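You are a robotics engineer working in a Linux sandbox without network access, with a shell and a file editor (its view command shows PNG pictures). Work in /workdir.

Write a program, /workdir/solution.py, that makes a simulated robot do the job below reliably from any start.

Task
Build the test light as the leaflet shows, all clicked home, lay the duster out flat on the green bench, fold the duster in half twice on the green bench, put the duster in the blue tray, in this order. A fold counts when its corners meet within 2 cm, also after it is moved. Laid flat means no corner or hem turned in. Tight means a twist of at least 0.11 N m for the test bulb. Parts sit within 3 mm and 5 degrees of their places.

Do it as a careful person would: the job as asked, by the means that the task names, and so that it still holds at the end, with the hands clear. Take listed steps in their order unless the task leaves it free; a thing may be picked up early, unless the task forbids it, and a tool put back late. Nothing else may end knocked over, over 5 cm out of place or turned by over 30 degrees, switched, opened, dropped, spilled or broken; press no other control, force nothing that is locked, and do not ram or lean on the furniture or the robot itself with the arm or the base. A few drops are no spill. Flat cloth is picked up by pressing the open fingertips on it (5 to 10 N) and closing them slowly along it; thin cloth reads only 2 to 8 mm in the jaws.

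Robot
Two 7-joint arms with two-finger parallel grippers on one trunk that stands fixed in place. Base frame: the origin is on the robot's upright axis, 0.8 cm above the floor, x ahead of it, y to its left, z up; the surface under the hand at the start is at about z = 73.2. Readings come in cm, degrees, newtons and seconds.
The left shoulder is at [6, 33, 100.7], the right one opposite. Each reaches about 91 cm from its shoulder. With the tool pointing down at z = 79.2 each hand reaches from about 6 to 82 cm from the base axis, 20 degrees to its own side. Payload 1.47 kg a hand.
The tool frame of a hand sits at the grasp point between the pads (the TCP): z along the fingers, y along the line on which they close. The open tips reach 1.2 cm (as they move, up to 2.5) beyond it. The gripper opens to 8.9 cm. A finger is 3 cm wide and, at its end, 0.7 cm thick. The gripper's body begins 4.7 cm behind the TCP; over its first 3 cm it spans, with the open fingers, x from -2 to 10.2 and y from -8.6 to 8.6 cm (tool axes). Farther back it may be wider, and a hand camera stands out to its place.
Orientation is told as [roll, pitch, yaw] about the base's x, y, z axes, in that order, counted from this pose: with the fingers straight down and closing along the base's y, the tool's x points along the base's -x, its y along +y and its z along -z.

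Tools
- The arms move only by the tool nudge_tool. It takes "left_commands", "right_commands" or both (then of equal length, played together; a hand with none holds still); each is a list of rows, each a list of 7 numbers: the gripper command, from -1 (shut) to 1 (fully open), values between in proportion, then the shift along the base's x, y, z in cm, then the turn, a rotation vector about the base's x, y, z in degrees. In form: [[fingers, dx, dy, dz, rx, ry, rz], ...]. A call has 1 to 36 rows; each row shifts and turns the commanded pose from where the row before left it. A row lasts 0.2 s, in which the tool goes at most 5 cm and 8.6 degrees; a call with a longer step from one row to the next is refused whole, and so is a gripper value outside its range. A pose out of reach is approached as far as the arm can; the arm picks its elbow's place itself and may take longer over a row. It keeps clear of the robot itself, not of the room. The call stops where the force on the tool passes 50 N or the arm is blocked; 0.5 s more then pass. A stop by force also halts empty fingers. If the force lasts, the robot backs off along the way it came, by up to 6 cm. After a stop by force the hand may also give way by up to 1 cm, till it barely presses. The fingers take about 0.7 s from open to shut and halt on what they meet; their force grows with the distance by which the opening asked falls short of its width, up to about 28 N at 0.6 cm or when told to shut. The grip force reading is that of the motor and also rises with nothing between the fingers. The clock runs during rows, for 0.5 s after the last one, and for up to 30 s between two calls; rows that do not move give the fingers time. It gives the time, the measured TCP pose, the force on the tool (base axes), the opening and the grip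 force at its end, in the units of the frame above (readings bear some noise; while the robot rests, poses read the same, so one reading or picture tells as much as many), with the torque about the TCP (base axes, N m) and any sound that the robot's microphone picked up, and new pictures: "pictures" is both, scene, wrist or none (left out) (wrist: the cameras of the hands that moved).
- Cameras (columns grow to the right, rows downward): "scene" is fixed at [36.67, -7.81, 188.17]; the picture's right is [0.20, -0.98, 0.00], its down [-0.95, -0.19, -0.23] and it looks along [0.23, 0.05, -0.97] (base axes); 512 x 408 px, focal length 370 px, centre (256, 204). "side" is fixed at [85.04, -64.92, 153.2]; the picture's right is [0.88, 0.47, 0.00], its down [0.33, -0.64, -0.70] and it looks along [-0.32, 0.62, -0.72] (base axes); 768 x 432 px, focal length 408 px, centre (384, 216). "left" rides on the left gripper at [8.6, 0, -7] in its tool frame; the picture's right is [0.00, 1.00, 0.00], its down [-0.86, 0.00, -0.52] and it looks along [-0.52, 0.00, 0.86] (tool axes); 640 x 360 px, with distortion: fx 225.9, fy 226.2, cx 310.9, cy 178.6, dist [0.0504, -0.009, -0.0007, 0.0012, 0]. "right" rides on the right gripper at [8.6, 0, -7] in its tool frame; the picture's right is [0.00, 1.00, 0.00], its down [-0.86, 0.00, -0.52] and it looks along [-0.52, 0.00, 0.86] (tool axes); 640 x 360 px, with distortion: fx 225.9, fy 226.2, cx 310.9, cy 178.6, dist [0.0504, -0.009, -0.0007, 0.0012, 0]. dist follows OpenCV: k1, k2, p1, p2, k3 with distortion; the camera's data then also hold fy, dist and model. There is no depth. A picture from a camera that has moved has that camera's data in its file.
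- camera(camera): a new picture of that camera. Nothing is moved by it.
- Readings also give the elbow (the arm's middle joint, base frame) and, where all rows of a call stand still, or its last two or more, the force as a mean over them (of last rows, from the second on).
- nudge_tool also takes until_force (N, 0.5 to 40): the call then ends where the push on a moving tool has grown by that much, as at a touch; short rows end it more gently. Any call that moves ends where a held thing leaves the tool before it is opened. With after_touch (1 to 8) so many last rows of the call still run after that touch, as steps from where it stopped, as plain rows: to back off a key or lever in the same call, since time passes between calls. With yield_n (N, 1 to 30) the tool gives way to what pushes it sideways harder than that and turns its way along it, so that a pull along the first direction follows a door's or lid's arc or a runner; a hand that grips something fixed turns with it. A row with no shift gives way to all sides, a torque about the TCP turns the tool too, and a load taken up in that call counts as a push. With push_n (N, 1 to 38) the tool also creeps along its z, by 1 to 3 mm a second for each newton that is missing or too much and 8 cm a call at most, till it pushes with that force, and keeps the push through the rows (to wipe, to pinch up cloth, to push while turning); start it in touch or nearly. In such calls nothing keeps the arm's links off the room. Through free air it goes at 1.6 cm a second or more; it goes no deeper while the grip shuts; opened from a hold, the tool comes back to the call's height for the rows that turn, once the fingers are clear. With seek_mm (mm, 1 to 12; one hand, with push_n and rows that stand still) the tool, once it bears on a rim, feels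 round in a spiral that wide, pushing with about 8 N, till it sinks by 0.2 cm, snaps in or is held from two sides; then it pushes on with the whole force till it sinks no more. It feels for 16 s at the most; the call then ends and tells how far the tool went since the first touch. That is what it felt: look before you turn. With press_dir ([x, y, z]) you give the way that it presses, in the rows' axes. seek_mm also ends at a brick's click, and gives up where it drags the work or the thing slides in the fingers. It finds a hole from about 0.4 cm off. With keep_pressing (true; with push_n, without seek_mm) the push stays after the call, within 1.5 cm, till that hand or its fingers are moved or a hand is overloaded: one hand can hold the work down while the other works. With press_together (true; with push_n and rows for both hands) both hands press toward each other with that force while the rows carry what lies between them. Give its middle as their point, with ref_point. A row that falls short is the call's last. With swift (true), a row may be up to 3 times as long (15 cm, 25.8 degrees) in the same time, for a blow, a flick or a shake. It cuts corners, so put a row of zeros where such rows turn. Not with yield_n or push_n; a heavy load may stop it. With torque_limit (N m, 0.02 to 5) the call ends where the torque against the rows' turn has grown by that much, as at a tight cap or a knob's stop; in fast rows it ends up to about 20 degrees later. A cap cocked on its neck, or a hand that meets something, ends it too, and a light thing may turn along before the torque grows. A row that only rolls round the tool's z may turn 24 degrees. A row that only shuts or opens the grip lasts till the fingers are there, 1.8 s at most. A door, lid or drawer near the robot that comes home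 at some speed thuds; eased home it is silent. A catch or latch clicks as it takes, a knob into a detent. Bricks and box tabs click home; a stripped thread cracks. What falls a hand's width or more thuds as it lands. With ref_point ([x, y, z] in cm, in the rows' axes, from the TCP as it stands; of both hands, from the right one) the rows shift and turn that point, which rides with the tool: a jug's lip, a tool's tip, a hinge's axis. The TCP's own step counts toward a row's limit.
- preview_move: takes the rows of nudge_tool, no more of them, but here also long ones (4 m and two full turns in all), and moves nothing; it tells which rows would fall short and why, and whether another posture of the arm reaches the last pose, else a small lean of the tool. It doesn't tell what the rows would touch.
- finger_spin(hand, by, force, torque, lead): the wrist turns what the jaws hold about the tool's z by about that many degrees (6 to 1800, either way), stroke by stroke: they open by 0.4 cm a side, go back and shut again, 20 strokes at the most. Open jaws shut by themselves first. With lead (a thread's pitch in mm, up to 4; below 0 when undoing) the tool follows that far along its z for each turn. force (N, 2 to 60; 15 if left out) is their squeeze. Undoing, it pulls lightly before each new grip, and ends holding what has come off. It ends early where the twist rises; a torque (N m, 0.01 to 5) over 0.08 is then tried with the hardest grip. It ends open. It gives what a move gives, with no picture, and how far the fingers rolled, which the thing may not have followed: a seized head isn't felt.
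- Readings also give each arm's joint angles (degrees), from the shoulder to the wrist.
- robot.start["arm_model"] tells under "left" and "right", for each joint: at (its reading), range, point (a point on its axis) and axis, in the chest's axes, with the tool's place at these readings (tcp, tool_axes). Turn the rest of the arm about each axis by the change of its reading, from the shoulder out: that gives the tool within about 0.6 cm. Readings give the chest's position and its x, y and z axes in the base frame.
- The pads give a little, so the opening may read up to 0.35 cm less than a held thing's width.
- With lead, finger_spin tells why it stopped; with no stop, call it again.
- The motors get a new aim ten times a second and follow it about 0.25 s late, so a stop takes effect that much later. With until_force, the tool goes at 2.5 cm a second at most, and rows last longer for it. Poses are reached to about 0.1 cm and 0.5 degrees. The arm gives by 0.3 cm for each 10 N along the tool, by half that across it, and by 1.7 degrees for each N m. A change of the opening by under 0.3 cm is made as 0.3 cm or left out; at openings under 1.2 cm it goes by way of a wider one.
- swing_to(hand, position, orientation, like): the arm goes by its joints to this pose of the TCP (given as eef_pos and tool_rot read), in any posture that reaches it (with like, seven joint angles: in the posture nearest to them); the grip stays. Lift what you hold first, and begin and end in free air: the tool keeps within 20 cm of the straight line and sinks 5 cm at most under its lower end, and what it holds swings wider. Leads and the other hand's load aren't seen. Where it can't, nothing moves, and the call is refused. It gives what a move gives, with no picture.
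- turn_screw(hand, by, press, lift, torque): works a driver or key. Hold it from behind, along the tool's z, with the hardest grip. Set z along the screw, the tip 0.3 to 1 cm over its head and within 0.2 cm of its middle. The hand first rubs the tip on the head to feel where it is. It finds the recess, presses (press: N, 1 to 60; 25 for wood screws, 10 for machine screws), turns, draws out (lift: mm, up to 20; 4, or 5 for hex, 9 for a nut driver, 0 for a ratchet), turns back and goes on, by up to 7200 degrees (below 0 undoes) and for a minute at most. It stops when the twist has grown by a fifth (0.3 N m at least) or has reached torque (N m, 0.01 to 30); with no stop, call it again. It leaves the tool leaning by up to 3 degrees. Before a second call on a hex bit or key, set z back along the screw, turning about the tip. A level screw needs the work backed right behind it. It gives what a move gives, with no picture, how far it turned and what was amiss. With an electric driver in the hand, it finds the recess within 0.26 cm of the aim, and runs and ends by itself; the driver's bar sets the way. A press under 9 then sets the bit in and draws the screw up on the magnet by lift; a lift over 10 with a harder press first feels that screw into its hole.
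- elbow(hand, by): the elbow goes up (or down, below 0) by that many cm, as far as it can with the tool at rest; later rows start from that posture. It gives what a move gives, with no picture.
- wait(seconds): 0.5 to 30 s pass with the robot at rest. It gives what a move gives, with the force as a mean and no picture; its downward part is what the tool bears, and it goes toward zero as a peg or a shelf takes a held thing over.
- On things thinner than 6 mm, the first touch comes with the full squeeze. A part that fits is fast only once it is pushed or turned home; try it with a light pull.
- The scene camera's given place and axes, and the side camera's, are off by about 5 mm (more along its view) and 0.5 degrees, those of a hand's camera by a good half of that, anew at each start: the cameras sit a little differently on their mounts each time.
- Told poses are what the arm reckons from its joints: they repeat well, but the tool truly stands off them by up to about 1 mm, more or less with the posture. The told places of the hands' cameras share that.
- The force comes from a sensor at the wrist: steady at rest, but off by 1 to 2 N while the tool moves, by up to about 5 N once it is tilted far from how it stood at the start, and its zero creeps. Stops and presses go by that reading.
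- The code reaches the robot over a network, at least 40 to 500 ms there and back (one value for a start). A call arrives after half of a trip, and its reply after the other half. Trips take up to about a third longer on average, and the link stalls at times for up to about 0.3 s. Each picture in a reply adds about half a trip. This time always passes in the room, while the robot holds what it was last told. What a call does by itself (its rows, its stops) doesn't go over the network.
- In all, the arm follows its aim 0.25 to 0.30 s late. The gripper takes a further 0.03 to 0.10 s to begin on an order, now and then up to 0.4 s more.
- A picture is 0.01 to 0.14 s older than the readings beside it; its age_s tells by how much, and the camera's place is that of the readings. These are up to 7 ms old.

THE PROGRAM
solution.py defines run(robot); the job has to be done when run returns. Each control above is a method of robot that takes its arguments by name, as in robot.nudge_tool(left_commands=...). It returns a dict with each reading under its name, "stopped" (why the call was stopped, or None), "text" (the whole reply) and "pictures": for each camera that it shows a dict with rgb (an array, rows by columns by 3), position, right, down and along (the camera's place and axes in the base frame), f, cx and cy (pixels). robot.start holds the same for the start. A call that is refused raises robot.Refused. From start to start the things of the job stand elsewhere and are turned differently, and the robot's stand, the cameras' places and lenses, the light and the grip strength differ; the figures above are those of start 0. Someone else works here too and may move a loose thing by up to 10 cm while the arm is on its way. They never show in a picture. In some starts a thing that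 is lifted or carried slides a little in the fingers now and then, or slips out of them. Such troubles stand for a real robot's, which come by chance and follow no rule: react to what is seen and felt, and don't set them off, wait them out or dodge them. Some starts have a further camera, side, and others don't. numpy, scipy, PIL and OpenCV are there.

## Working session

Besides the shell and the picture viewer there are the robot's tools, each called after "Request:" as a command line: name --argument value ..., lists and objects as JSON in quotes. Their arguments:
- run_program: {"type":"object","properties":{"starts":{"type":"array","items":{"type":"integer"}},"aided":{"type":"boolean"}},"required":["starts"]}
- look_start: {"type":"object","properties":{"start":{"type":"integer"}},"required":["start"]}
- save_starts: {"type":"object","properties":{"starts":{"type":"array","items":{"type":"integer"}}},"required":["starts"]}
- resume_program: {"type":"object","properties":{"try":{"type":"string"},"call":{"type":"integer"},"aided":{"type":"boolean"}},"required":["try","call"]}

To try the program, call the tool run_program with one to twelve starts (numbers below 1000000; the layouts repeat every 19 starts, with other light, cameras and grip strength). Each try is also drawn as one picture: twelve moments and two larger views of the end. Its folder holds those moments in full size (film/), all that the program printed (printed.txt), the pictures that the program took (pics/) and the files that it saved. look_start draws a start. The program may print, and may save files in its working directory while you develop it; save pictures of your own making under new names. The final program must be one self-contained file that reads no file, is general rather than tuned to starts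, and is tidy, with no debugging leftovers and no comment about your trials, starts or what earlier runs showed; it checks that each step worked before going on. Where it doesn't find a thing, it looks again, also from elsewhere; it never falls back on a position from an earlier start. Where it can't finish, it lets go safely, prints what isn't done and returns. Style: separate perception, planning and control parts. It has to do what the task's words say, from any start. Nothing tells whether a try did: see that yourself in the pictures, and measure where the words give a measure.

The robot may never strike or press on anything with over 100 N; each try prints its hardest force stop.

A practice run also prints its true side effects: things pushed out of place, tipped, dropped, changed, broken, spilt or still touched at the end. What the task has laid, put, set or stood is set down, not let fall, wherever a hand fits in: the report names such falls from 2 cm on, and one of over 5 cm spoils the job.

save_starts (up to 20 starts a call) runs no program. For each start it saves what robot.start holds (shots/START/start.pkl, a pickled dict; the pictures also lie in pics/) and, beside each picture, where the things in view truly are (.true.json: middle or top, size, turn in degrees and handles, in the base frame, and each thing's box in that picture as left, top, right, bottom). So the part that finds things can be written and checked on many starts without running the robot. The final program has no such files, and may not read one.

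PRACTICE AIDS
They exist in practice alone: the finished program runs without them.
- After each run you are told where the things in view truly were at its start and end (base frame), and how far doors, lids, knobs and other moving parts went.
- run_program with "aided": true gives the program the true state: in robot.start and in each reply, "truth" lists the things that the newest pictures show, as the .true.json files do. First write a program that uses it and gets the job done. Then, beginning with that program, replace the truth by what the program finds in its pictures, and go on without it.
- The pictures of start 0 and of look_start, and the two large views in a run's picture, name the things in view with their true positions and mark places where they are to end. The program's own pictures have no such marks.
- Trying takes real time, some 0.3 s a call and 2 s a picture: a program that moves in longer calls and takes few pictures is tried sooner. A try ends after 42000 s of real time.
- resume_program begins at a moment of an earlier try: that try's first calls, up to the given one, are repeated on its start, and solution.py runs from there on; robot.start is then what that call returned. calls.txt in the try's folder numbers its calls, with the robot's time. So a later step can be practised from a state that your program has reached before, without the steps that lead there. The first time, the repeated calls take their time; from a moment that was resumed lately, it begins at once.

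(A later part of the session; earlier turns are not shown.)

```bash
cd /workdir; ls runs/171_start128/ runs/171_start128/v | tail -32 | tr '\n' ' '; cat dev/strip.py | head -20; sed -n '/STATE terminal/,$p' runs/171_start147/log.txt | cut -c1-170 | head -70
```

```text
037_ring.pkl 038_ring.pkl 039_ring.pkl 040_ring.pkl 041_ring.pkl 042_ring.pkl 043_ring.pkl 044_ring.pkl 045_ring.pkl 046_ring.pkl 047_ring.pkl 048_ring.pkl 049_ring.pkl 050_ring.pkl 051_ring.pkl 052_ring.pkl 053_ring.pkl 054_ring.pkl 055_ring.pkl 056_ring.pkl 057_ring.pkl 058_ring.pkl 059_ring.pkl 060_ring.pkl 061_ring.pkl 062_ring.pkl 063_ring.pkl 064_ring.pkl 065_ring.pkl 066_ring.pkl 067_ring.pkl 068_ring.pkl import sys,glob,cv2,numpy as np
rows=[]
for a in sys.argv[1:]:
    d=glob.glob('runs/'+a.replace(':','_start'))[0]; L=[l.split()[4] for l in open(d+'/log.txt') if ' look ' in l and ' f' in l]
    T=sorted(glob.glob(d+'/top*.png')); S=sorted(glob.glob(d+'/shot*_scoop.png'),key=lambda f:int(f.split('shot')[1].split('_')[0]))
    i=L.index('f1'); j=L.index('f2') if 'f2' in L else -1
    ims=[cv2.imread(f) for f in (T[i-1],S[0],T[i],S[min(1,len(S)-1)],T[j])]
    rows.append(np.hstack([cv2.resize(m,(m.shape[1]*256//m.shape[0],256)) for m in ims]))
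cv2.imwrite('m.png',np.vstack(rows))
 805 STATE terminal #450 t743
 830 inspect #472 v75 t neon True [  5.3  -12.59   0.7 ] t90 y-42 true [  5.32 -12.55   0.66] t90
 832  plan right 0>0 w1.4 o3.2 grip[-0.    1.98  1.3 ] to [-5.9 15.7]
 845  took #480 1.41
 855  over #485 v77 [ 0.03 -0.01  1.47] true [-6.94 15.95  2.26] t88
 858  set True 1 [ 0.07 -0.02 -0.1 ] [-0.28 -0.22  0.5 ]
 888 inspect #509 v82 t neon True [-6.93 16.04  0.7 ] t90 y-16 true [-6.95 16.05  0.66] t90
 888  plan right 61>29 w1.4 o3.2 grip[-0.    2.03  2.76] to [-6.9 16. ]
 900  took #517 1.37
 901    # 518 swing_to was refused: it found no way there; nothing moved
 912  over #522 v84 [ 0.09 -0.04  1.55] true [-6.74 15.96  2.56] t1
 915  set True 1 [ 0.09 -0.07  0.18] [0.3  0.02 0.2 ]
 926 inspect #534 v86 t neon True [-6.53 15.89  1.03] t0 y-90 true [-6.63 15.87  1.06] t0
 927  plan right 0>0 w1.4 o3.2 grip[0.   0.   3.38] to [-2. -4.]
 936  took #541 1.37
 948  over #546 v88 [-0.02  0.03  2.16] true [-2.1  -4.06  5.36] t0
 973  set True 3 [-0.13  0.04  0.17] [11.1  10.22  4.9 ]
1003 PRINT #572 The pilot neon: it didn't click home; looking again.
1012 inspect #581 v90 t neon True [-1.93 -4.04  2.89] t11 y3 true [-2.41 -3.88  3.26] t60
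1041 PRINT #602 The pilot neon: it didn't click home; looking again.
1050 inspect #611 v92 t neon True [-1.93 -4.02  3.04] t13 y1 true [-2.41 -3.88  3.26] t65
1067  plan right 10>4 w1.4 o3.2 grip[-0.03  0.16  3.47] to [-2. -4.]
1087 PRINT #618 The pilot neon: it isn't in the fingers; looking again.
1102 inspect #631 v95 t neon True [-2.48 -3.95  3.34] t93 y-10 true [-2.41 -3.98  3.36] t70
1103  plan right 57>36 w1.4 o2.3 grip[-0.41  2.13  2.75] to [-6.9 16. ]
1116  took #638 1.37
1119    # 640 swing_to was refused: it found no way there; nothing moved
1130  over #644 v97 [-0.02 -0.06  1.57] true [-6.84 15.96  2.46] t24
1133  set True 1 [-0.04 -0.01  0.25] [-0.17 -0.41  0.4 ]
1140    #648 heard: pop
1149 inspect #656 v99 t neon True [-5.95 16.17  1.03] t0 y-90 true [-6.05 16.11  1.06] t0
1151  plan right 0>0 w1.4 o3.2 grip[0.   0.   3.38] to [-2. -4.]
1164  took #664 1.37
1173  over #669 v101 [-0.02  0.06  2.13] true [-2.01 -3.95  5.36] t0
1178  set True 2 [0.04 0.01 0.15] [-0.31  0.08  0.9 ]
1192    #680 heard: snap
1196  pressed #683 [ 0.1  -0.03 -0.02]
1196 STATE neon #683 t1124
1210 PRINT #691 Stopped because it isn't in the fingers. Not done: lay the duster flat, fold it twice and put it in the tray; check the catches.
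```

```bash
cd /workdir && cat src/26_parts.py src/28_bench.py; grep -n "def loadv" -A12 dev/hooks.py
```

```text
class Finder:
    """Fits a part's silhouette to the pixels of its colour in some views."""

    def __init__(self, part, views, alike=(), covers=()):
        """`alike` are pieces of other things that may look like the part; `covers` are pieces that may hide it."""
        self.part, self.layers = part, []
        for view in views:
            counted = view.unhidden * view.outside(alike)
            own, green = view.colours[part.colour] * counted, view.colours["green"]
            counted *= np.maximum(view.outside(covers), own + green > 0)
            evidence = own - (own == 0) * (0.3 + 0.7 * green) * counted
            self.layers.append((view, own, counted, cv2.GaussianBlur(evidence, (0, 0), 1.2)))

    def overlap(self, pose):
        pieces, total = self.part.at(pose), 0
        for view, _, _, evidence in self.layers:
            window = view.window(np.concatenate(pieces), 1)
            total += np.vdot(view.silhouette(pieces, window), cut_out(evidence, window))
        return float(total)

    def quality(self, pose):
        """1 where the silhouettes are full of the part's colour and there is none round them; 0 for no likeness."""
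        pieces, sums = self.part.at(pose), np.full((2, 2), 1e-6)
        for view, own, counted, _ in self.layers:
            margin = int(0.7 * view.focal[0] / length(view.eye - pose[:3, 3])) + 2
            window = view.window(np.concatenate(pieces), margin)
            inside, own, counted = view.silhouette(pieces, window), cut_out(own, window), cut_out(counted, window)
            around = cv2.dilate(inside, np.ones((2 * margin, 2 * margin))) - cv2.dilate(inside, np.ones((3, 3)))
            telling = np.maximum(own > 0, 0.5 + 0.5 * cut_out(view.colours["green"], window))
            sums += [[np.vdot(inside, own), np.vdot(inside, counted * telling)],
                     [np.vdot(around, own), np.vdot(around, counted)]]
        return sums[0, 0] / (sums[0, 1] + 10) - 2 * sums[1, 0] / (sums[1, 1] + 10)

    def refine(self, pose, resting=True, stride=0.4):
        """The best pose near the given one: slid and turned on its support, or else free in space."""
        middle, per_cm = self.part.middle(pose), 100 / self.part.size.max()
        free = [0, 1, 5] if resting else list(range(6))
        if resting and self.part.is_round and abs(pose[2, 2]) > 0.99:
            free = [0, 1]

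        def moved(values):
            change = np.eye(6)[:, free] @ values
            return pose_of(middle + change[:3], turn(change[3:] * per_cm)) @ shifted(pose, -middle)

        simplex = np.vstack([np.zeros(len(free)), stride * np.eye(len(free))])
        return moved(optimize.minimize(lambda values: -self.overlap(moved(values)), simplex[0], method="Nelder-Mead",
                                       options={"initial_simplex": simplex, "xatol": stride / 30, "fatol": np.inf}).x)

    def marks(self, pose):
        """Above 0 if the face that would be the part's top shows its bore, strip or rocker; below 0 if it is plain."""
        spots = grid((-1, -1), (1, 1), 0.1).reshape(-1, 2)
        spots = spots[length(spots) <= (1 if self.part.is_round else 2)]
        points = apply(pose, at_height(spots * (0.45 * self.part.size[:2] - 0.22), self.part.size[2] - 0.05))
        slope, total = at_height(spots, 1), 0
        for view, *_ in self.layers:
            sight = view.eye - points.mean(0)
            if unit(sight) @ pose[:3, 2] > 0.02 * max(length(sight), 17) and view.sample(view.unhidden, points).min() == 1:
                shades = np.log(view.sample(view.rgb, points) + 40.0)
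                contrast = np.std(shades - slope @ np.linalg.lstsq(slope, shades)[0])
                own, green = (view.sample(view.colours[name], points) for name in (self.part.colour, "green"))
                total += min(contrast / 0.024 - 2, 1 - 10 * np.mean(green > own) + 5 * np.mean(own + green == 0))
        return np.clip(total, -1, 1) * self.part.is_marked

    def fit(self, place, level=None):
        """The likeliest way in which the part rests at about that place, and by how much it beats the next one."""
        poses = []
        for tilt in self.part.tilts:
            yaws = [0] if self.part.is_round and tilt in (0, 180) else range(0, 360, 30)
            guesses = [raised(self.part.resting(place, yaw, tilt), level or support(place)) for yaw in yaws]
            poses.append(self.refine(max(guesses, key=self.overlap), stride=self.part.size.max() / 5))
            if 0 < tilt < 180:
                poses.append(self.refine(self.part.reversed(poses[-1])))
        overlaps = np.array([self.overlap(pose) for pose in poses])
        scores = overlaps / np.abs(overlaps).max(initial=1) + 0.12 * np.array([self.marks(pose) for pose in poses])
        return poses[np.argmax(scores)], np.diff(np.sort(np.r_[-1, scores]))[-1]

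    def search(self, low, high):
        """Poses within the rectangle at which the part may lie, the likeliest first."""
        cell, radius = 0.3, self.part.size.mean() / 2
        places = grid(low, high, cell)
        points = at_height(places, support(places) + self.part.size.min() * 0.6)
        own, counted = (sum(layer[0].sample(layer[k], points) for layer in self.layers) for k in (1, 2))
        share = own / np.maximum(counted, 1)
        near, far = (ndimage.gaussian_filter(share, spread * radius / cell, mode="nearest") for spread in (0.8, 2))
        blobs = near - 1.5 * far
        peaks = (blobs == ndimage.maximum_filter(blobs, int(2 * radius / cell))) & (blobs > 0.03)
        poses = [self.fit(place)[0] for place in places[peaks][np.argsort(-blobs[peaks])[:8]]]
        return [pose for pose in sorted(poses, key=self.quality, reverse=True) if self.quality(pose) > 0.3]


def bench_extent(views):
    """Low and high corner of the part of the bench top that is seen round the board."""
    places = grid((-45, -60), (70, 110), 0.5)
    green = np.max([view.sample(view.colours["green"], at_height(places, 0)) for view in views], 0) > 0.5
    patches, _ = ndimage.label(ndimage.binary_opening(green, iterations=2))
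    top = patches == np.argmax(np.bincount(patches.ravel())[1:]) + 1
    xs, ys = places[top.sum(1) > 16, 0, 0], places[0, top.sum(0) > 16, 1]
    return np.array([xs[0], ys[0]]), np.array([xs[-1], ys[-1]])


def bench_edge(views, outward, rough):
    """How far the bench top reaches in the outward direction, from those views that can't see the bench's side there."""
    reaches = np.arange(rough - 3, rough + 4, 0.1)
    places = at_height(reaches[:, None, None] * outward + np.arange(-10, 60, 0.2)[:, None] * np.abs(outward[::-1]), 0)
    drops = np.zeros(len(reaches) - 1)
    for view in (view for view in views if view.eye[:2] @ outward < rough - 1):
        is_seen = ndimage.minimum_filter1d(view.sample(view.unhidden, places), 9, axis=0)
        drops -= np.sum(np.diff(view.sample(view.colours["green"], places), axis=0) * is_seen[1:], 1)
    drops = np.convolve(drops, [1, 2, 3, 3, 2, 1], "valid")
    return reaches[np.argmax(drops) + 3] if drops.max() > 60 else rough


def find_clutter(views, known, low, high, ground):
    """Points on whatever stands on the bench besides the known pieces: all space through which no ground is seen."""
    places = grid(np.maximum(low + 1.5, -40), np.minimum(high - 1.5, (34, 90)), 0.6)
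    heights = np.r_[np.arange(0.3, CLUTTER_HEIGHT, 0.7), np.arange(CLUTTER_HEIGHT + 1, LEAFLET_HEIGHT, 1.5)]
    layers = []
    for view in views:
        clear = view.outside(known, 3)
        layers.append(np.dstack([sum(view.colours[name] for name in ground), view.unhidden * (1 - clear), view.unhidden * clear]))
    solid = np.zeros(places.shape[:2] + heights.shape, bool)
    for level, height in enumerate(heights):
        seen = np.max([view.sample(layer, at_height(places, height)) for view, layer in zip(views, layers)], 0) > 0.5
        green, explained, unexplained = np.moveaxis(seen, -1, 0)
        below = solid[..., level - 1] if level else ndimage.binary_opening(~green & (unexplained | ~explained))
        solid[..., level] = below & ~green
    tallest = np.minimum(CLUTTER_EDGE_HEIGHT + 0.3 * ndimage.distance_transform_edt(solid[..., 0]), CLUTTER_HEIGHT)
    solid &= heights < (tallest + LEAFLET_SLOPE * np.maximum(places[..., 0] - low[0] - BACK_ROW, 0))[..., None]
    sides, tops = (solid & ~ndimage.binary_erosion(solid, np.ones(shape)) for shape in ((3, 3, 1), (1, 1, 3)))
    tops[::2], tops[:, ::2], tops[..., 0] = False, False, False
    x, y, z = np.nonzero(sides | tops)
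    return at_height(places[x, y], heights[z])


class Scene:
    """What is known of the bench: its extent, the parts' poses and everything else that stands on it."""

    def __init__(self, views):
        self.low, self.high = bench_extent(views)
        self.poses, self.fitted, self.tray, self.clutter = {}, [], None, None
        self.update_edges(views)
        self.update_clutter(views)

    def update_edges(self, views):
        """Measures the bench's front edge, and its left one, beside which there is a wall."""
        self.low[0], self.high[1] = -bench_edge(views, -BACK, -self.low[0]), bench_edge(views, BACK[::-1], self.high[1])

    def pieces(self):
        return [BOARD] + RIM_PIECES + [piece for part, pose in self.poses.items() for piece in part.at(pose)]

    def finder(self, part, views):
        others = [(other.colour, piece) for other, pose in self.poses.items() if other is not part for piece in other.at(pose)]
        alike = RIM_PIECES + [piece for colour, piece in others if colour == part.colour or (colour, part) == ("brown", FUSE)]
        floor = [box((self.low[0] - 12, y, 0), (self.low[0] + 1, y + 10, 0)) for y in range(-40, 70, 10)]
        return Finder(part, views, alike + floor, [piece for _, piece in others])

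    def update(self, views, low, high):
        """Finds the loose parts within the rectangle anew, each at a place of its own, and then the clutter."""
        self.poses = {part: self.poses[part] for part in self.fitted}
        sightings = []
        for part in (part for part in KIT if part not in self.fitted):
            finder = self.finder(part, views)
            poses = finder.search(np.maximum(low, self.low + 1), high)[:3]
            sightings.append([(part, pose, finder.quality(pose) - 0.45) for pose in poses] + [None])

        def worth(choice):
            found = [sighting for sighting in choice if sighting]
            clash = any(length(a.middle(pose_a) - b.middle(pose_b)) < 0.4 * (a.size[:2].min() + b.size[:2].min())
                        for (a, pose_a, _), (b, pose_b, _) in itertools.combinations(found, 2))
            return -1 if clash else sum(excess * abs(excess) for _, _, excess in found)

        self.poses.update(sighting[:2] for sighting in max(itertools.product(*sightings), key=worth) if sighting)
        self.update_clutter(views)

    def update_clutter(self, views, ground=("green",)):
        known = self.pieces() + ([] if self.tray is None else [apply(self.tray, TRAY)])
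        self.clutter = find_clutter(views, known, self.low, self.high, ground)

    def update_tray(self, views):
        outline = Outline.find(views, "blue", TRAY_HEIGHT, (self.low[0], 0), self.high + 3)
        middle, sides, yaw = cv2.minAreaRect(outline.points.astype(np.float32)) if outline else (0, 0, 0)
        if np.abs(np.subtract(sides, TRAY_SIDE)).max() > 2:
            raise Mishap("the tray isn't seen")
        self.tray = pose_of(at_height(middle, 0), turn(UP * yaw))

    def update_duster_side(self, views):
        """Finds the tray, the bench's edges, and the clutter apart from the duster."""
        self.update_tray(views)
        self.update_edges(views)
        self.update_clutter(views, ground=("green", "yellow"))

    def space(self, without=(), board=True, more=()):
        things = [apply(pose, part.skin) for part, pose in self.poses.items() if part not in without]
        things += [] if self.tray is None else [apply(self.tray, TRAY_SKIN)]
        return Space(np.concatenate([self.clutter, *more] + things + [BOARD_SKIN] * board), self.high[1] + 0.3)


36:def loadv(f):
37-    d=pickle.load(open(f,'rb')); d['rgb']=cv2.imdecode(d['png'],1)[...,::-1]; v=View(d,d['pose'],d['tool'],d['opening']); v.d=d; return v
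38-def extra(r): return ' | '.join(l.split('; the commanded')[0] for l in r['text'].split('\n') if not l.startswith(('left_','right_','chest','clock','right joints','left joints','stops so far')))
39-def fix_start(robot):
40-    """resume support"""
41-    d=pickle.load(open(f'/workdir/shots/{start_id()%19}/start.pkl','rb'))
42-    if 'arm_model' not in robot.start or robot.start.get('clock',1)>0:
43-        r=robot.wait(seconds=1); r['arm_model']=d['arm_model']
44-        r['pictures']={c:robot.camera(camera=c)['pictures'][c] for c in('left','right','scene')}
45-        robot.start=r
46-def rig(robot):
47-    fix_start(robot)
48-    L=Link(robot); T=shot_truth(start_id()); F=true_frame(T); TRUTH.update(T)
```

```bash
cd /workdir && cat > dev/vs.py <<'E'
import sys,glob; sys.path.insert(0,'dev')
from lib import *
ims=[]
for a in sys.argv[1:]:
    r,n=a.split('/')
    for k in n.split(','):
        ims.append(loadv(glob.glob('runs/%s/v/%03d_*'%(r.replace(':','_start'),int(k)))[0]).d['rgb'][...,::-1])
while len(ims)%2: ims.append(0*ims[0])
cv2.imwrite('m.png',np.vstack([np.hstack(ims[i:i+2]) for i in range(0,len(ims),2)]))
E
python dev/vs.py 171:128/64,65 171:147/88,89,90,91; sed -n 545,556p runs/171_start147/calls.txt | cut -c1-200; sed -n 644,650p runs/171_start147/calls.txt | cut -c1-250;  sed -n 683,694p runs/171_start147/calls.txt | cut -c1-200
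```

```text
545 886.8 s nudge_tool
546 887.9 s nudge_tool
547 905.4 s nudge_tool
548 907.2 s nudge_tool
549 908.4 s nudge_tool
550 909.7 s nudge_tool
551 912.2 s swing_to
552 913.7 s nudge_tool
553 914.8 s wait
554 917.9 s nudge_tool
555 919.1 s nudge_tool
556 920.4 s nudge_tool
644 1065.4 s nudge_tool
645 1068.9 s swing_to
646 1071.7 s nudge_tool
647 1072.8 s wait
648 1072.9 s camera
649 1074.2 s nudge_tool
650 1076.2 s swing_to
683 1130.3 s nudge_tool
684 1132.4 s nudge_tool
685 1139.8 s nudge_tool
686 1140.7 s nudge_tool
687 1141.8 s wait
688 1143.4 s nudge_tool
689 1145.0 s nudge_tool
690 1146.1 s nudge_tool
691 1149.5 s swing_to
```

View /workdir/m.png

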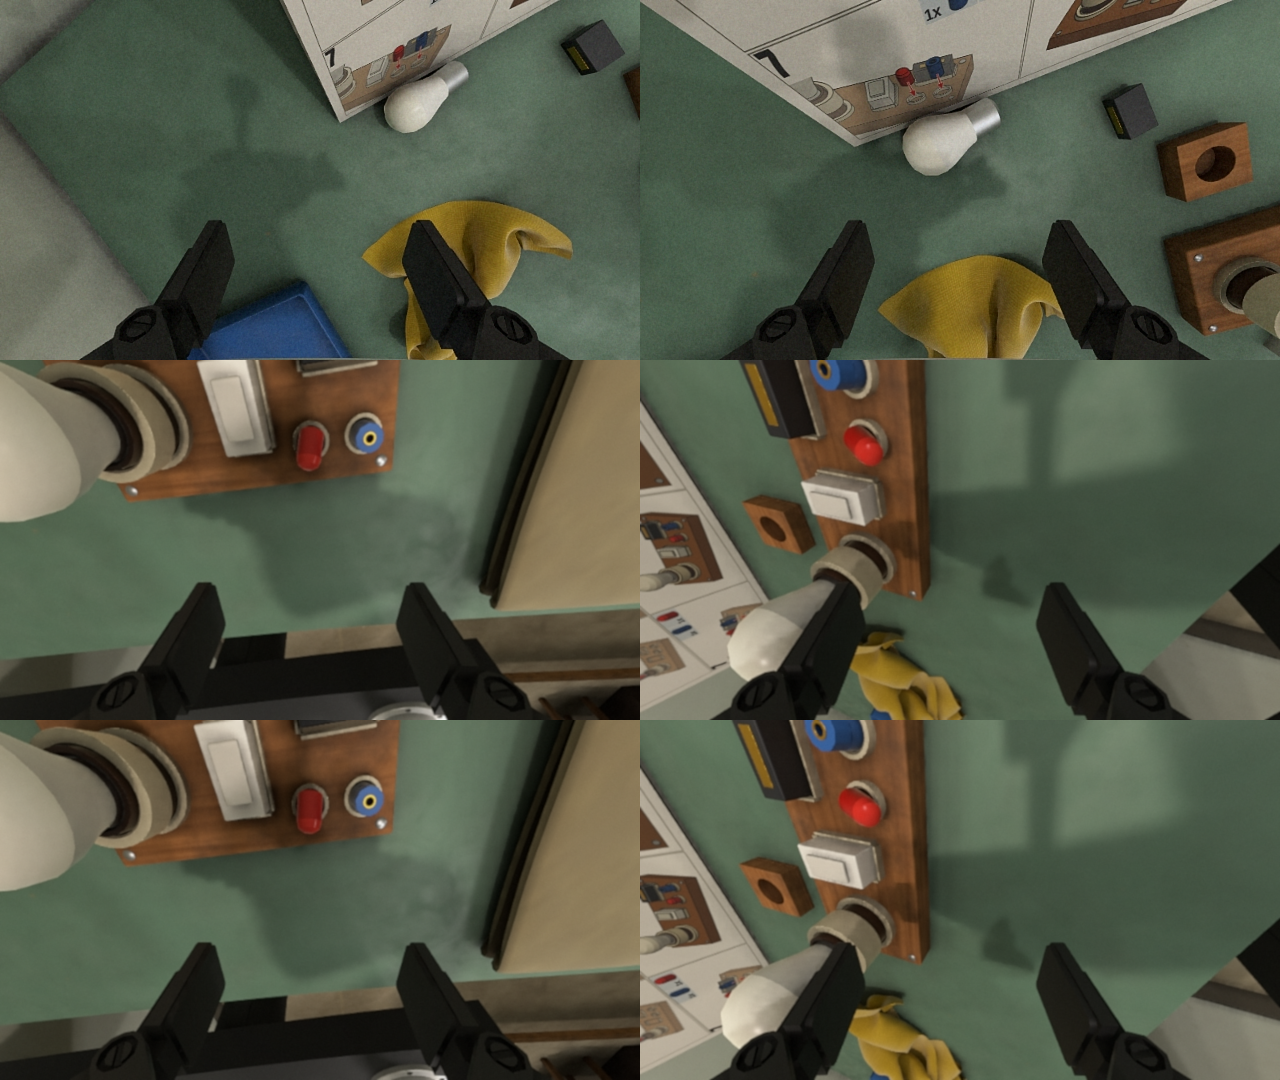

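```bash
cd /workdir && sed -n 630,656p runs/171_start147/calls.txt | tr '\n' ';'; tail -3 runs/171_start147/calls.txt; cat dev/trace.py | head -50; ls runs/171_start147; python dev/vs.py 171:147/95,96,97,98
```

```text
630 1040.6 s swing_to;631 1042.5 s nudge_tool;632 1043.6 s wait;633 1043.7 s camera;634 1045.8 s nudge_tool;635 1047.5 s nudge_tool;636 1048.7 s nudge_tool;637 1050.2 s nudge_tool;638 1056.7 s nudge_tool;639 1058.7 s nudge_tool;640 1059.8 s wait;641 1060.0 s camera;642 1062.5 s nudge_tool;643 1064.2 s nudge_tool;644 1065.4 s nudge_tool;645 1068.9 s swing_to;646 1071.7 s nudge_tool;647 1072.8 s wait;648 1072.9 s camera;649 1074.2 s nudge_tool;650 1076.2 s swing_to;651 1077.0 s nudge_tool;652 1078.1 s wait;653 1078.2 s camera;654 1080.5 s nudge_tool;655 1086.7 s swing_to;656 1088.5 s nudge_tool;689 1145.0 s nudge_tool
690 1146.1 s nudge_tool
691 1149.5 s swing_to
import traceback
def after(cls,name,fn):
    f=getattr(cls,name)
    def g(self,*a,**k):
        x=f(self,*a,**k)
        try: fn(self,x,*a,**k)
        except Exception as e: log('traceerr',name,repr(e))
        return x
    setattr(cls,name,g)
def tr(p,h):
    t=TRUTH.get(TN[p])
    return '' if t is None else 'true %s t%d'%(apply(inverse(h.frame),t['centre']),t['tilt'])
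def ps(p,P): return '%s t%.0f y%.0f'%(p.middle(P),tilt_of(P),bearing(-P[:3,2]) if abs(P[2,2])<.9 else bearing(P[:3,0]))
TAG=['init']
_print=print
def print(*a,**k):
    _print(*a,**k)
    if 'file' not in k: log('PRINT #%d'%_N[0],*a)
after(Hand,'view',lambda h,v:keep(v,TAG[0],frame=h.frame,side=h.side))
after(Link,'call',lambda L,r,*a,**k:heard(r) and log('   #%d'%_N[0],heard(r)))
after(Workcell,'calibrate',lambda c,x,h,a:log('cal #%d'%_N[0],h.side,(inverse(true_frame(shot_truth(start_id()%19)))@h.frame)[:3,3],(inverse(h.told_mount)@h.mount)[:3,3]))
after(Workcell,'survey',lambda c,x,h,w=False:log('survey #%d v%d'%(_N[0],_V[0]),w,[(p.name[-4:],*p.middle(P)[:2].round().astype(int).tolist()) for p,P in c.scene.poses.items() if p not in c.scene.fitted]))
after(Builder,'inspect',lambda b,x,p:log('inspect #%d v%d'%(_N[0],_V[0]),p.name[-6:],x,ps(p,b.scene.poses[p]),tr(p,b.hand)))
after(TransferPlanner,'step',lambda s,t,h:log(' plan',s.hand.side,t and '%.0f>%.0f w%.1f o%.1f grip%s to %s'%(180-tilt_of(t.start@t.grip),180-tilt_of(t.goal@t.grip),t.width,t.opening,t.grip[:3,3],t.goal[:2,3].round(1))))
after(Builder,'take',lambda b,x,p,t:log(' took #%d'%_N[0],b.hand.opening))
_sd=Builder.set_down
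def sd(b,p,place,seat):
    TAG[0]='held'; b.hand.view(); TAG[0]=p.name[-4:]; log(' over #%d v%d'%(_N[0],_V[0]),(b.hand.pose-place)[:3,3],tr(p,b.hand)); n=_N[0]; x=_sd(b,p,place,seat); log(' set',x,_N[0]-n,(b.hand.pose-place)[:3,3],b.hand.force); return x
Builder.set_down=sd
after(Builder,'latch_holder',lambda b,x,r:log(' latch #%d'%_N[0],x))
after(Builder,'press_home',lambda b,x,p:log(' pressed #%d'%_N[0],np.array(ZS[-3:])-ZS[-4]))
ZS=[]
after(Hand,'touch',lambda h,x,p,*a,**k:ZS.extend([p[2,3],h.pose[2,3]]))
after(Hand,'bear',lambda h,x,*a,**k:ZS.append(h.pose[2,3]))
TW=[]
after(Hand,'nudge',lambda h,x,*a,**k:TW.append(h.twist) if 'twist' in k else 'torque_limit' in k and log(' stroke #%d'%_N[0],x[:30]))
after(Builder,'wring',lambda b,x,*a:(log(' wring #%d'%_N[0],x,np.array(TW[-12:])),TW.clear()))
after(Hand,'bear',lambda h,x,f,*a,**k:f>100 and log('  bear #%d'%_N[0],f,h.force,h.pose[:3,3]))
def save_state(c,name,folder=None):
    pickle.dump(dict(hands=[(h.frame,h.mount,h.told_mount,h.is_calibrated,h.asked) for h in c.hands],parked=[h.side for h in c.parked],low=c.scene.low,high=c.scene.high,clutter=c.scene.clutter,poses={KIT.index(p):P for p,P in c.scene.poses.items()},fitted=[KIT.index(p) for p in c.scene.fitted],sounds=c.link.sounds,tray=c.scene.tray,folder=folder,call=_N[0]),open(name+'.state','wb')); folder or log('STATE',name,'#%d'%_N[0],'t%.0f'%c.link.reading['clock'])
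def load_state(robot,path):
    fix_start(robot); c=Workcell(Link(robot)); d=pickle.load(open(path,'rb'))
    for h,x in zip(c.hands,d['hands']): h.frame,h.mount,h.told_mount,h.is_calibrated,h.asked=x
    c.parked=[h for h in c.hands if h.side in d['parked']]; S=c.scene=Scene.__new__(Scene); S.low,S.high,S.clutter=d['low'],d['high'],d['clutter']; S.poses={KIT[i]:P for i,P in d['poses'].items()}; S.fitted=[KIT[i] for i in d['fitted']]; c.link.sounds+=d['sounds']; S.tray=d.get('tray'); c.folder=d.get('folder'); return c
after(Builder,'fit',lambda b,x,p:save_state(b.cell,p.name.split()[-1]))

def corners(F): return apply(inverse(F),TRUTH['duster']['own_corners'])
def gaps(F):
    C=corners(F); return np.sort([length(a-b) for a,b in itertools.combinations(C,2)])
_TOP=[0]; LAST=[None]
bridge.state
bulb.state
calls.txt
film
film.png
holder.state
log.txt
neon.state
pics
printed.txt
ring.state
solution.py
switch.state
terminal.state
v
```

View /workdir/m.png

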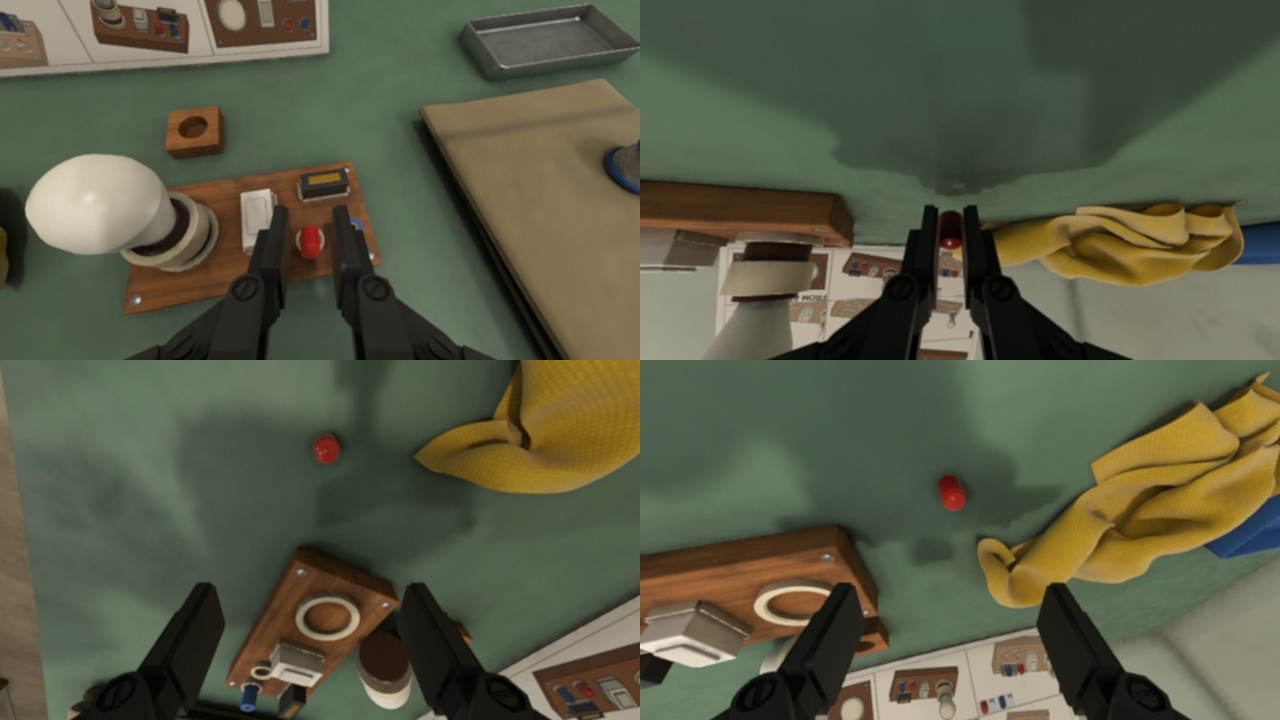

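```bash
cd /workdir && cat dev/w1.py dev/w2.py | head -30; cat > dev/y.py <<'E'
def run(robot):
    c=load_state(robot,'/workdir/runs/171_start147/terminal.state'); h=c.right; c.parked=[c.left]; h.asked=2.3
    c.scene.poses[NEON]=NEON.resting((-6.85,16),0,0)
    save_state(c,'s0',1); pickle.dump({k:v for k,v in c.link.reading.items() if k!='pictures'},open('r0.pkl','wb'))
    log('j',h.read('joint angles'),h.pose[:3,3],azimuth_and_lean(h.pose))
    after(Link,'call',lambda L,r,n,**k:log(n,k.get('like') and np.round(k['like']),h.read('joint angles'),h.pose[:3,3],azimuth_and_lean(h.pose),r.get('clock'),extra(r)[:200]))
    b=Builder(c); b.inspect(NEON)
E
./build.sh dev/trace.py dev/y.py
```

```text
RESUME=None; LIMIT[0]=2700
_run=run
def run(robot):
    try:
        if not RESUME: return _run(robot)
        c=load_state(robot,'/workdir/runs/'+RESUME+'.state')
        if c.folder: f=Folder.__new__(Folder); f.cell,f.scene,f.hand=c,c.scene,c.left; f.misses=0; f.is_hem_bent=False; f.__dict__.update(c.folder)
        else:
            b=Builder(c)
            for p in KIT:
                if p not in c.scene.fitted: b.fit(p)
            f=Folder(c)
        f.finish()
    except Exception as e: log('EXC',repr(e),[(f.name,f.lineno) for f in traceback.extract_tb(e.__traceback__) if f.name!='g'][-6:])
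class Done(Exception): pass
_l=Folder.look
def look(f):
    d=_l(f)
    if f.folds and not is_folded(d,f.folds): raise Done
    return d
Folder.look=look
LIMIT[0]=3300
_lg=Hand.let_go; _M=[0]
def lg(h):
    _M[0]+=_TOP[0]>0
    if _M[0]>8: raise Done
    _lg(h)
Hand.let_go=lg
```

Request:
resume_program --try "171_start147" --call 643 --aided true

```text
start 147: the program ran to its end; ended at 1073 s after 9 calls; force stops 0; side effects: none; picture: runs/172_start147/film.png
truly, at the start (base frame, cm): skirt ring middle [37.0, -24.7, 75.6], turned 80.0 degrees; bulb holder middle [64.5, -8.6, 76.7], turned -143.0 degrees; test bulb middle [70.1, -20.8, 76.6], turned 147.0 degrees; switch module middle [44.7, -21.5, 75.9], turned -136.0 degrees; fuse bridge middle [71.9, -13.7, 75.4], turned -174.0 degrees; pilot neon middle [58.8, -35.2, 75.4], turned -47.0 degrees; probe terminal middle [67.3, -30.9, 75.4], turned -88.0 degrees; duster middle [55.6, 7.5, 76.3], its own corners [[47.0, 13.5, 74.8], [50.4, 4.1, 74.8], [54.2, -4.2, 76.0], [63.9, 14.2, 74.8]], 32% lying open; green bench top [65.5, -41.6, 74.7], turned -94.0 degrees; blue tray top [55.8, 32.8, 75.1], turned -94.0 degrees; blue tray middle [55.8, 32.8, 76.1], turned -94.0 degrees; solder reel middle [51.2, -52.6, 79.0], turned -94.0 degrees; folded beige shorts middle [47.7, -55.0, 77.1], turned -93.0 degrees
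truly, at the end (base frame, cm): skirt ring middle [54.7, -17.1, 79.7], turned 97.0 degrees; bulb holder middle [54.7, -17.1, 79.0], turned -124.0 degrees; test bulb middle [54.7, -17.1, 82.8], turned 39.0 degrees; switch module middle [54.3, -22.8, 78.1], turned -94.0 degrees; fuse bridge middle [55.9, -28.2, 78.0], turned -94.0 degrees; pilot neon middle [52.1, -26.1, 78.0], turned -109.0 degrees; probe terminal middle [51.8, -29.1, 78.0], turned 59.0 degrees; duster middle [55.6, 7.5, 76.3], its own corners [[47.0, 13.5, 74.8], [50.4, 4.1, 74.8], [54.2, -4.2, 76.0], [63.9, 14.2, 74.8]], 32% lying open; green bench top [65.5, -41.6, 74.7], turned -94.0 degrees; blue tray top [55.8, 32.8, 75.1], turned -94.0 degrees; blue tray middle [55.8, 32.8, 76.1], turned -94.0 degrees; leaflet middle [86.7, -14.3, 88.0], turned -96.0 degrees; solder reel middle [51.2, -52.6, 79.0], turned -94.0 degrees; folded beige shorts middle [47.7, -55.0, 77.1], turned -93.0 degrees; folded beige shorts middle [45.8, -56.3, 75.5], turned -95.0 degrees
```

```bash
cd /workdir && cat runs/172*/log.txt | cut -c1-330 | head; cat src/40_arm.py
```

```text
 878 j [  26.2   17.3    5.7  134.7 -114.9   15.3  -47.9] [-9.01 15.34  2.9 ] (np.float64(-165.44237214540374), array([35.16,  9.04]))
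 880 nudge_tool None [ 26.5   1.4   4.3 141.8 -79.7  12.2 -84. ] [-9.07 15.37 11.92] (np.float64(-165.40959048298947), array([35.03,  9.12])) 1067.0 
 882 swing_to [ 25.   7.  -0. 113.  -0.  59. -87.] [ 20.3   7.2   5.  113.2  -0.8  59.8 -86.7] [-3.9  10.08 19.01] (np.float64(116.39023498386382), array([-0.13, -0.18])) 1069.4 
 883 nudge_tool None [ 24.8  16.5   0.2 120.6  -0.3  43.1 -87.1] [-3.9  10.08  8.04] (np.float64(116.39023498386382), array([-0.13, -0.18])) 1071.9 
 884 wait None [ 24.8  16.6   0.2 120.6  -0.3  43.  -87.1] [-3.92 10.07  7.98] (np.float64(116.39023498386382), array([-0.13, -0.18])) 1073.0 
 884 camera None [ 24.8  16.6   0.2 120.6  -0.3  43.  -87.1] [-3.92 10.07  7.98] (np.float64(116.39023498386382), array([-0.13, -0.18])) None taken
 885 inspect #5 v1 t neon False [-6.85 16.    1.03] t0 y-90 true [-2.01 -3.95  3.26] t0
# ======================================================================================
# Planning
# ======================================================================================


class Arm:
    """Kinematics of one arm in the base frame, for many postures at once."""

    def __init__(self, start, side):
        model, chest = start["arm_model"][side], np.array(start["chest position"])
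        self.zero = np.array(model["at"])
        self.low, self.high = np.array(model["range"]).T
        self.points, self.axes = np.array(model["point"]) + chest, unit(model["axis"])
        self.tool = pose_of(np.array(model["tcp"]) + chest, turn(turn_vector(np.array(model["tool_axes"]).T)))
        self.shoulder = self.points[0]

    def chain(self, joints):
        """Tool poses, joint places and joint axes for postures of shape (n, 7)."""
        motion = np.broadcast_to(np.eye(4), (len(joints), 4, 4))
        places, axes = [], []
        for point, axis, angle in zip(self.points, self.axes, (joints - self.zero).T):
            places.append(motion[:, :3, :3] @ point + motion[:, :3, 3])
            axes.append(motion[:, :3, :3] @ axis)
            rotation = turn(angle[:, None] * axis)
            motion = motion @ pose_of(point - rotation @ point, rotation)
        return motion @ self.tool, np.stack(places, 1), np.stack(axes, 1)

    def refine(self, joints, poses, rounds, ease=np.ones(7)):
        """Moves the postures toward the tool poses, and tells which get there with room to spare."""
        for _ in range(rounds):
            tool, places, axes = self.chain(joints)
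            twist = np.radians(turn_vector(poses[:, :3, :3] @ np.swapaxes(tool[:, :3, :3], 1, 2)))
            error = np.concatenate([(poses[:, :3, 3] - tool[:, :3, 3]) / 30, twist], 1)
            rates = np.concatenate([np.cross(axes, tool[:, None, :3, 3] - places) / 30, axes], 2) * ease[:, None]
            normal = rates @ np.swapaxes(rates, 1, 2) + 1e-3 * np.eye(7)
            step = ease * np.degrees(np.linalg.solve(normal, rates @ error[..., None])[..., 0])
            joints = joints + step * np.minimum(1, 20 / (np.abs(step).max(1, keepdims=True) + 1e-9))
        inside = np.all((joints > self.low + 3) & (joints < self.high - 3), 1)
        return joints, inside & (length(error) < 2e-3) & (joints[:, 3] > 24)

    def solve(self, poses):
        """Elbow-up postures for tool poses (n, 4, 4), and which of them are reached."""
        joints = np.tile([0.0, 15, 0, 105, 0, 60, 0], (len(poses), 1))
        wrist = poses[:, :3, 3] - 24 * poses[:, :3, 2]
        joints[:, 0] = bearing(wrist - self.shoulder) * np.sign(self.axes[0, 2])
        tool, _, axes = self.chain(joints)
        roll = np.swapaxes(tool[:, :3, :3], 1, 2) @ poses[:, :3, :3]
        sense = np.sign(np.sum(axes[:, 6] * tool[:, :3, 2], 1))
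        joints[:, 6] = sense * np.degrees(np.arctan2(roll[:, 1, 0] - roll[:, 0, 1], roll[:, 0, 0] + roll[:, 1, 1]))
        return self.refine(joints, poses, 16, np.array([1, 1, 0.5, 1, 1, 1, 1]))

    def follow(self, joints, poses):
        """The postures that the arm passes from `joints` along the poses, or None if it can't follow them."""
        postures = [np.array([joints], float)]
        for pose in poses:
            posture, reached = self.refine(postures[-1], pose[None], 4)
            if not reached[0]:
                return None
            postures.append(posture)
        return np.concatenate(postures)
```

```bash
cd /workdir && cat dev/st.py; cat > /tmp/k.py <<'E'
import sys; sys.path.insert(0,'dev')
from st import *
c,S=state('171_start147/terminal'); h=c.right; c.link.reading=pickle.load(open('runs/172_start147/r0.pkl','rb'))
S.poses[NEON]=NEON.resting((-6.85,16),0,0)
v=loadv(glob.glob('runs/171_start147/v/097_*')[0]); goal=v.d['tool']; print(goal[:3,3],azimuth_and_lean(goal))
sp=S.space(more=[h.stands]); stops=sp.route(h,goal,8.8,None,True)
for p,j in stops: print(p[:3,3].round(1),j.round())
for j0 in (stops[0][1],np.array([26.5,1.4,4.3,141.8,-79.7,12.2,-84]),np.array([26.5,1.4,4.3,141.8,100.3,-12.2,96])):
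    J=np.linspace(j0,stops[1][1],14); P=inverse(h.frame)@h.arm.chain(J)[0]; print(sp.clearance(P,2.3).round(1)); print(P[::2,:3,3].round().tolist())
print(h.arm.low,h.arm.high)
E
python /tmp/k.py
```

```text
import sys; sys.path.insert(0,'dev')
from lib import *
def state(path):
    k=int(path.split('start')[1].split('/')[0]); f='shots/%d/start.pkl'%k
    class R: start=pickle.load(open(f if os.path.exists(f) else 'shots/%d/start.pkl'%(k%19),'rb'))
    c=Workcell(Link(R)); d=pickle.load(open('runs/'+path+'.state','rb'))
    for h,x in zip(c.hands,d['hands']): h.frame,h.mount,h.told_mount,h.is_calibrated,h.asked=x
    S=c.scene=Scene.__new__(Scene); S.low,S.high,S.clutter=d['low'],d['high'],d['clutter']; S.poses={KIT[i]:P for i,P in d['poses'].items()}; S.fitted=[KIT[i] for i in d['fitted']]; S.tray=d['tray']
    return c,S
def ds(c): return '---' if not c else ' '.join('%s%s%d,%d/%d,%d>%d%s'%(s.hand.side[0],'+-'[s.facing<0],s.roll,s.last_roll,s.lean,s.last_lean,round(np.degrees(np.arctan2(p[:2,2]@c.along,-p[2,2]))),'r'*int(abs(abs(np.degrees(np.arcsin(p[:2,2]@heading(bearing(c.along)+90))))-abs(s.last_roll))>5)) for s,p in zip(c.scoops,c.landing[-2]))+' %.0f,%.0f w%.0f c%.0f'%(*c.hem,bearing(c.along),c.cost)
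[-3.97 10.16  7.98] (np.float64(116.68863393725184), array([0.19, 0.02]))
[-9.  15.3 19. ] [  30.  -10.    3.  144.  -49.   17. -113.]
[-4.  10.2  9. ] [ 25.  15.  -0. 121.  -0.  44. -87.]
[3.  3.  3.  3.  3.  3.  3.  2.8 2.3 2.  2.1 2.4 2.4 2.4]
[[-9.0, 15.0, 19.0], [-7.0, 14.0, 18.0], [-5.0, 13.0, 16.0], [-4.0, 12.0, 15.0], [-4.0, 11.0, 13.0], [-4.0, 10.0, 11.0], [-4.0, 10.0, 10.0]]
[3.  3.  3.  3.  3.  1.9 1.  0.4 0.2 0.4 0.8 1.4 1.8 2.4]
[[-9.0, 15.0, 12.0], [-6.0, 14.0, 12.0], [-4.0, 12.0, 12.0], [-3.0, 11.0, 12.0], [-2.0, 10.0, 11.0], [-3.0, 9.0, 10.0], [-3.0, 10.0, 9.0]]
[ 1.1  0.2 -0.   1.3  2.8  3.   2.8  2.6  2.8  2.8  3.   3.   3.   2.4]
[[-4.0, 1.0, 13.0], [-1.0, 6.0, 14.0], [-0.0, 11.0, 14.0], [-1.0, 14.0, 14.0], [-2.0, 15.0, 13.0], [-3.0, 15.0, 11.0], [-4.0, 12.0, 10.0]]
[-175. -116. -175.   -3. -175.  -95. -175.] [175. 118. 175. 181. 175. 178. 175.]
```

```bash
cd /workdir && cat >> /tmp/k.py <<'E'
print('---')
P=raised(loadv(glob.glob('runs/171_start147/v/096_*')[0]).d['tool'],2.2); print(P[:3,3],azimuth_and_lean(P))
j=h.arm.follow(h.read('joint angles'),h.frame@np.array(h.way(h.pose,P,1)))[-1]; print(j.round(), h.arm.solve((h.frame@P)[None])[0].round())
for j0 in (j,j*[1,1,1,1,1,-1,1]+[0,0,0,0,180,0,180]):
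  j0=h.arm.refine(j0[None],(h.frame@P)[None],20)[0][0]; print('from',j0.round())
  ups=sp.ways_up(h,P,j0,2.3,None); downs=sp.ways_up(h,goal,h.arm.solve((h.frame@goal)[None])[0][0],8.8,None)
  for s in sorted(itertools.product(ups,downs),key=lambda s:sum(p[2,3] for p,_ in s)):
    if sp.can_swing(h,*s,None):
        print([(p[:3,3].round(),q.round()) for p,q in s]); Q=inverse(h.frame)@h.arm.chain(np.linspace(s[0][1],s[1][1],14))[0]; print(sp.clearance(Q,2.3).round(1),Q[::2,:3,3].round().tolist()); break
E
python /tmp/k.py | sed -n '/---/,$p'
```

```text
---
[-9.03 15.42  6.49] (np.float64(-165.71129717174554), array([35.36,  8.9 ]))
[  27.   11.    4.  137. -103.   13.  -60.] [[  40.   11.   -9.  137. -103.   11.  -59.]]
from [  27.   11.    4.  137. -103.   13.  -60.]
[(array([-9., 15., 19.]), array([  30.,  -10.,    4.,  144.,  -50.,   17., -112.])), (array([-4., 10.,  9.]), array([ 25.,  15.,  -0., 121.,  -0.,  44., -87.]))]
[3.  3.  3.  3.  3.  3.  3.  2.9 2.3 2.  2.1 2.4 2.4 2.4] [[-9.0, 15.0, 19.0], [-7.0, 14.0, 18.0], [-5.0, 13.0, 16.0], [-4.0, 12.0, 15.0], [-4.0, 11.0, 13.0], [-4.0, 10.0, 11.0], [-4.0, 10.0, 10.0]]
from [ 30.  22.  24. 138.  77. -33. 137.]
[(array([-9., 15.,  9.]), array([ 31.,  18.,  24., 135.,  88., -31., 126.])), (array([-4., 10.,  9.]), array([ 25.,  15.,  -0., 121.,  -0.,  44., -87.]))]
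[3.  3.  3.  3.  3.  3.  3.  3.  3.  3.  3.  3.  3.  2.4] [[-9.0, 15.0, 9.0], [-6.0, 20.0, 10.0], [-5.0, 23.0, 11.0], [-5.0, 24.0, 11.0], [-5.0, 23.0, 10.0], [-5.0, 19.0, 10.0], [-4.0, 14.0, 9.0]]
```

```bash
cd /workdir && python - <<'E'
import sys; sys.path.insert(0,'dev')
from ed import *
sub('45','''        for stops in sorted(itertools.product(ups, downs), key=lambda stops: sum(pose[2, 3] for pose, _ in stops)):
''','''        for stops in sorted(itertools.product(ups, downs), key=swing_cost):
''')
sub('45','''class Space:
''','''def swing_cost(stops):
    """A low swing between two stops is quick, but one that twists the forearm may stray and is better made high up."""
    heights, twists = np.transpose([(pose[2, 3], posture[4]) for pose, posture in stops])
    return heights.sum() + 3 * np.maximum(19 - heights, 0).sum() * (np.ptp(twists) > 45)


class Space:
''')
sub('45','The stops of the lowest clear way to the goal','The stops of the easiest clear way to the goal')
E
./build.sh; cat > /tmp/k.py <<'E'
import sys; sys.path.insert(0,'dev')
from st import *
c,S=state('171_start128/ring')
V=[loadv(glob.glob('runs/171_start128/v/%03d_*'%k)[0]) for k in range(53,67)]
print([v.d['side'][0] for v in V])
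S.update(V[:-2],(-30,-43),(30,55)); P=S.poses[BULB]; print(BULB.middle(P))
for v in V[-6:]: print(round(S.finder(BULB,[v]).quality(P),2),end=' ')
b=Builder.__new__(Builder); b.cell,b.scene,b.hand,b.main=c,S,c.left,c.right
for h,p in b.options(BULB): print(h.side,p is not None and (type(p).__name__, p.goal[:3,3].round() if isinstance(p,Transfer) else [q[:3,3].round(1) for q in p]))
E
python /tmp/k.py; grep -n "def plan_drag" -A22 src/50_grasp.py
```

```text
['l', 'l', 'l', 'l', 'l', 'l', 'l', 'l', 'l', 'l', 'l', 'l', 'l', 'l']
[20.75 23.54  1.93]
-0.0 0.49 0.45 0.38 0.42 0.96 left False
right False
left False
right False
left False
right False
left False
right False
170:def plan_drag(scene, hand, part):
171-    """From where to where the closed fingertips can drag a hemmed-in part by its top, or None."""
172-    space, pose = scene.space(without=[part]), scene.poses[part]
173-    points = apply(pose, part.skin)
174-    top = points[points[:, 2] > points[:, 2].max() - 0.1].mean(0)
175-    options, costs = [], []
176-    for angle, offset, flip in itertools.product(range(0, 360, 15), (0, 1.2), (0, 180)):
177-        way = at_height(heading(angle), 0)
178-        gaps = [space.tree.query(points + way * far)[0].min() for far in (0, 0.4, 1, 2)]
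179-        if gaps == sorted(gaps) and gaps[0] < 3 and top[0] + 2 * way[0] > min(top[0], scene.low[0] + 7):
180-            press = tips_at(top + way * offset, attitude(angle + flip))
181-            options.append([press, shifted(press, way * (1.8 - offset)), raised(press, 3)])
182-            costs.append(offset + 3 * (2 + gaps[0] - gaps[-1]))
183-    choice, _ = space.best(hand, options, costs, 0, 0.15, 0.5)
184-    return None if choice is None else options[choice][:2]
185-
186-
187-def plan_press(space, hand, point, opening):
188-    """A pose with the fingertips on the point, upright or leaning sideways so that their edge stays level."""
189-    poses, costs = [], []
190-    for azimuth, lean in itertools.product(range(0, 360, 15), (0, 8, -8, 16, -16)):
191-        side = heading(azimuth + 90)
192-        edge = at_height(side * 0.5 * np.sign(lean), np.radians(abs(lean)) * (0.7 + opening / 2))
```

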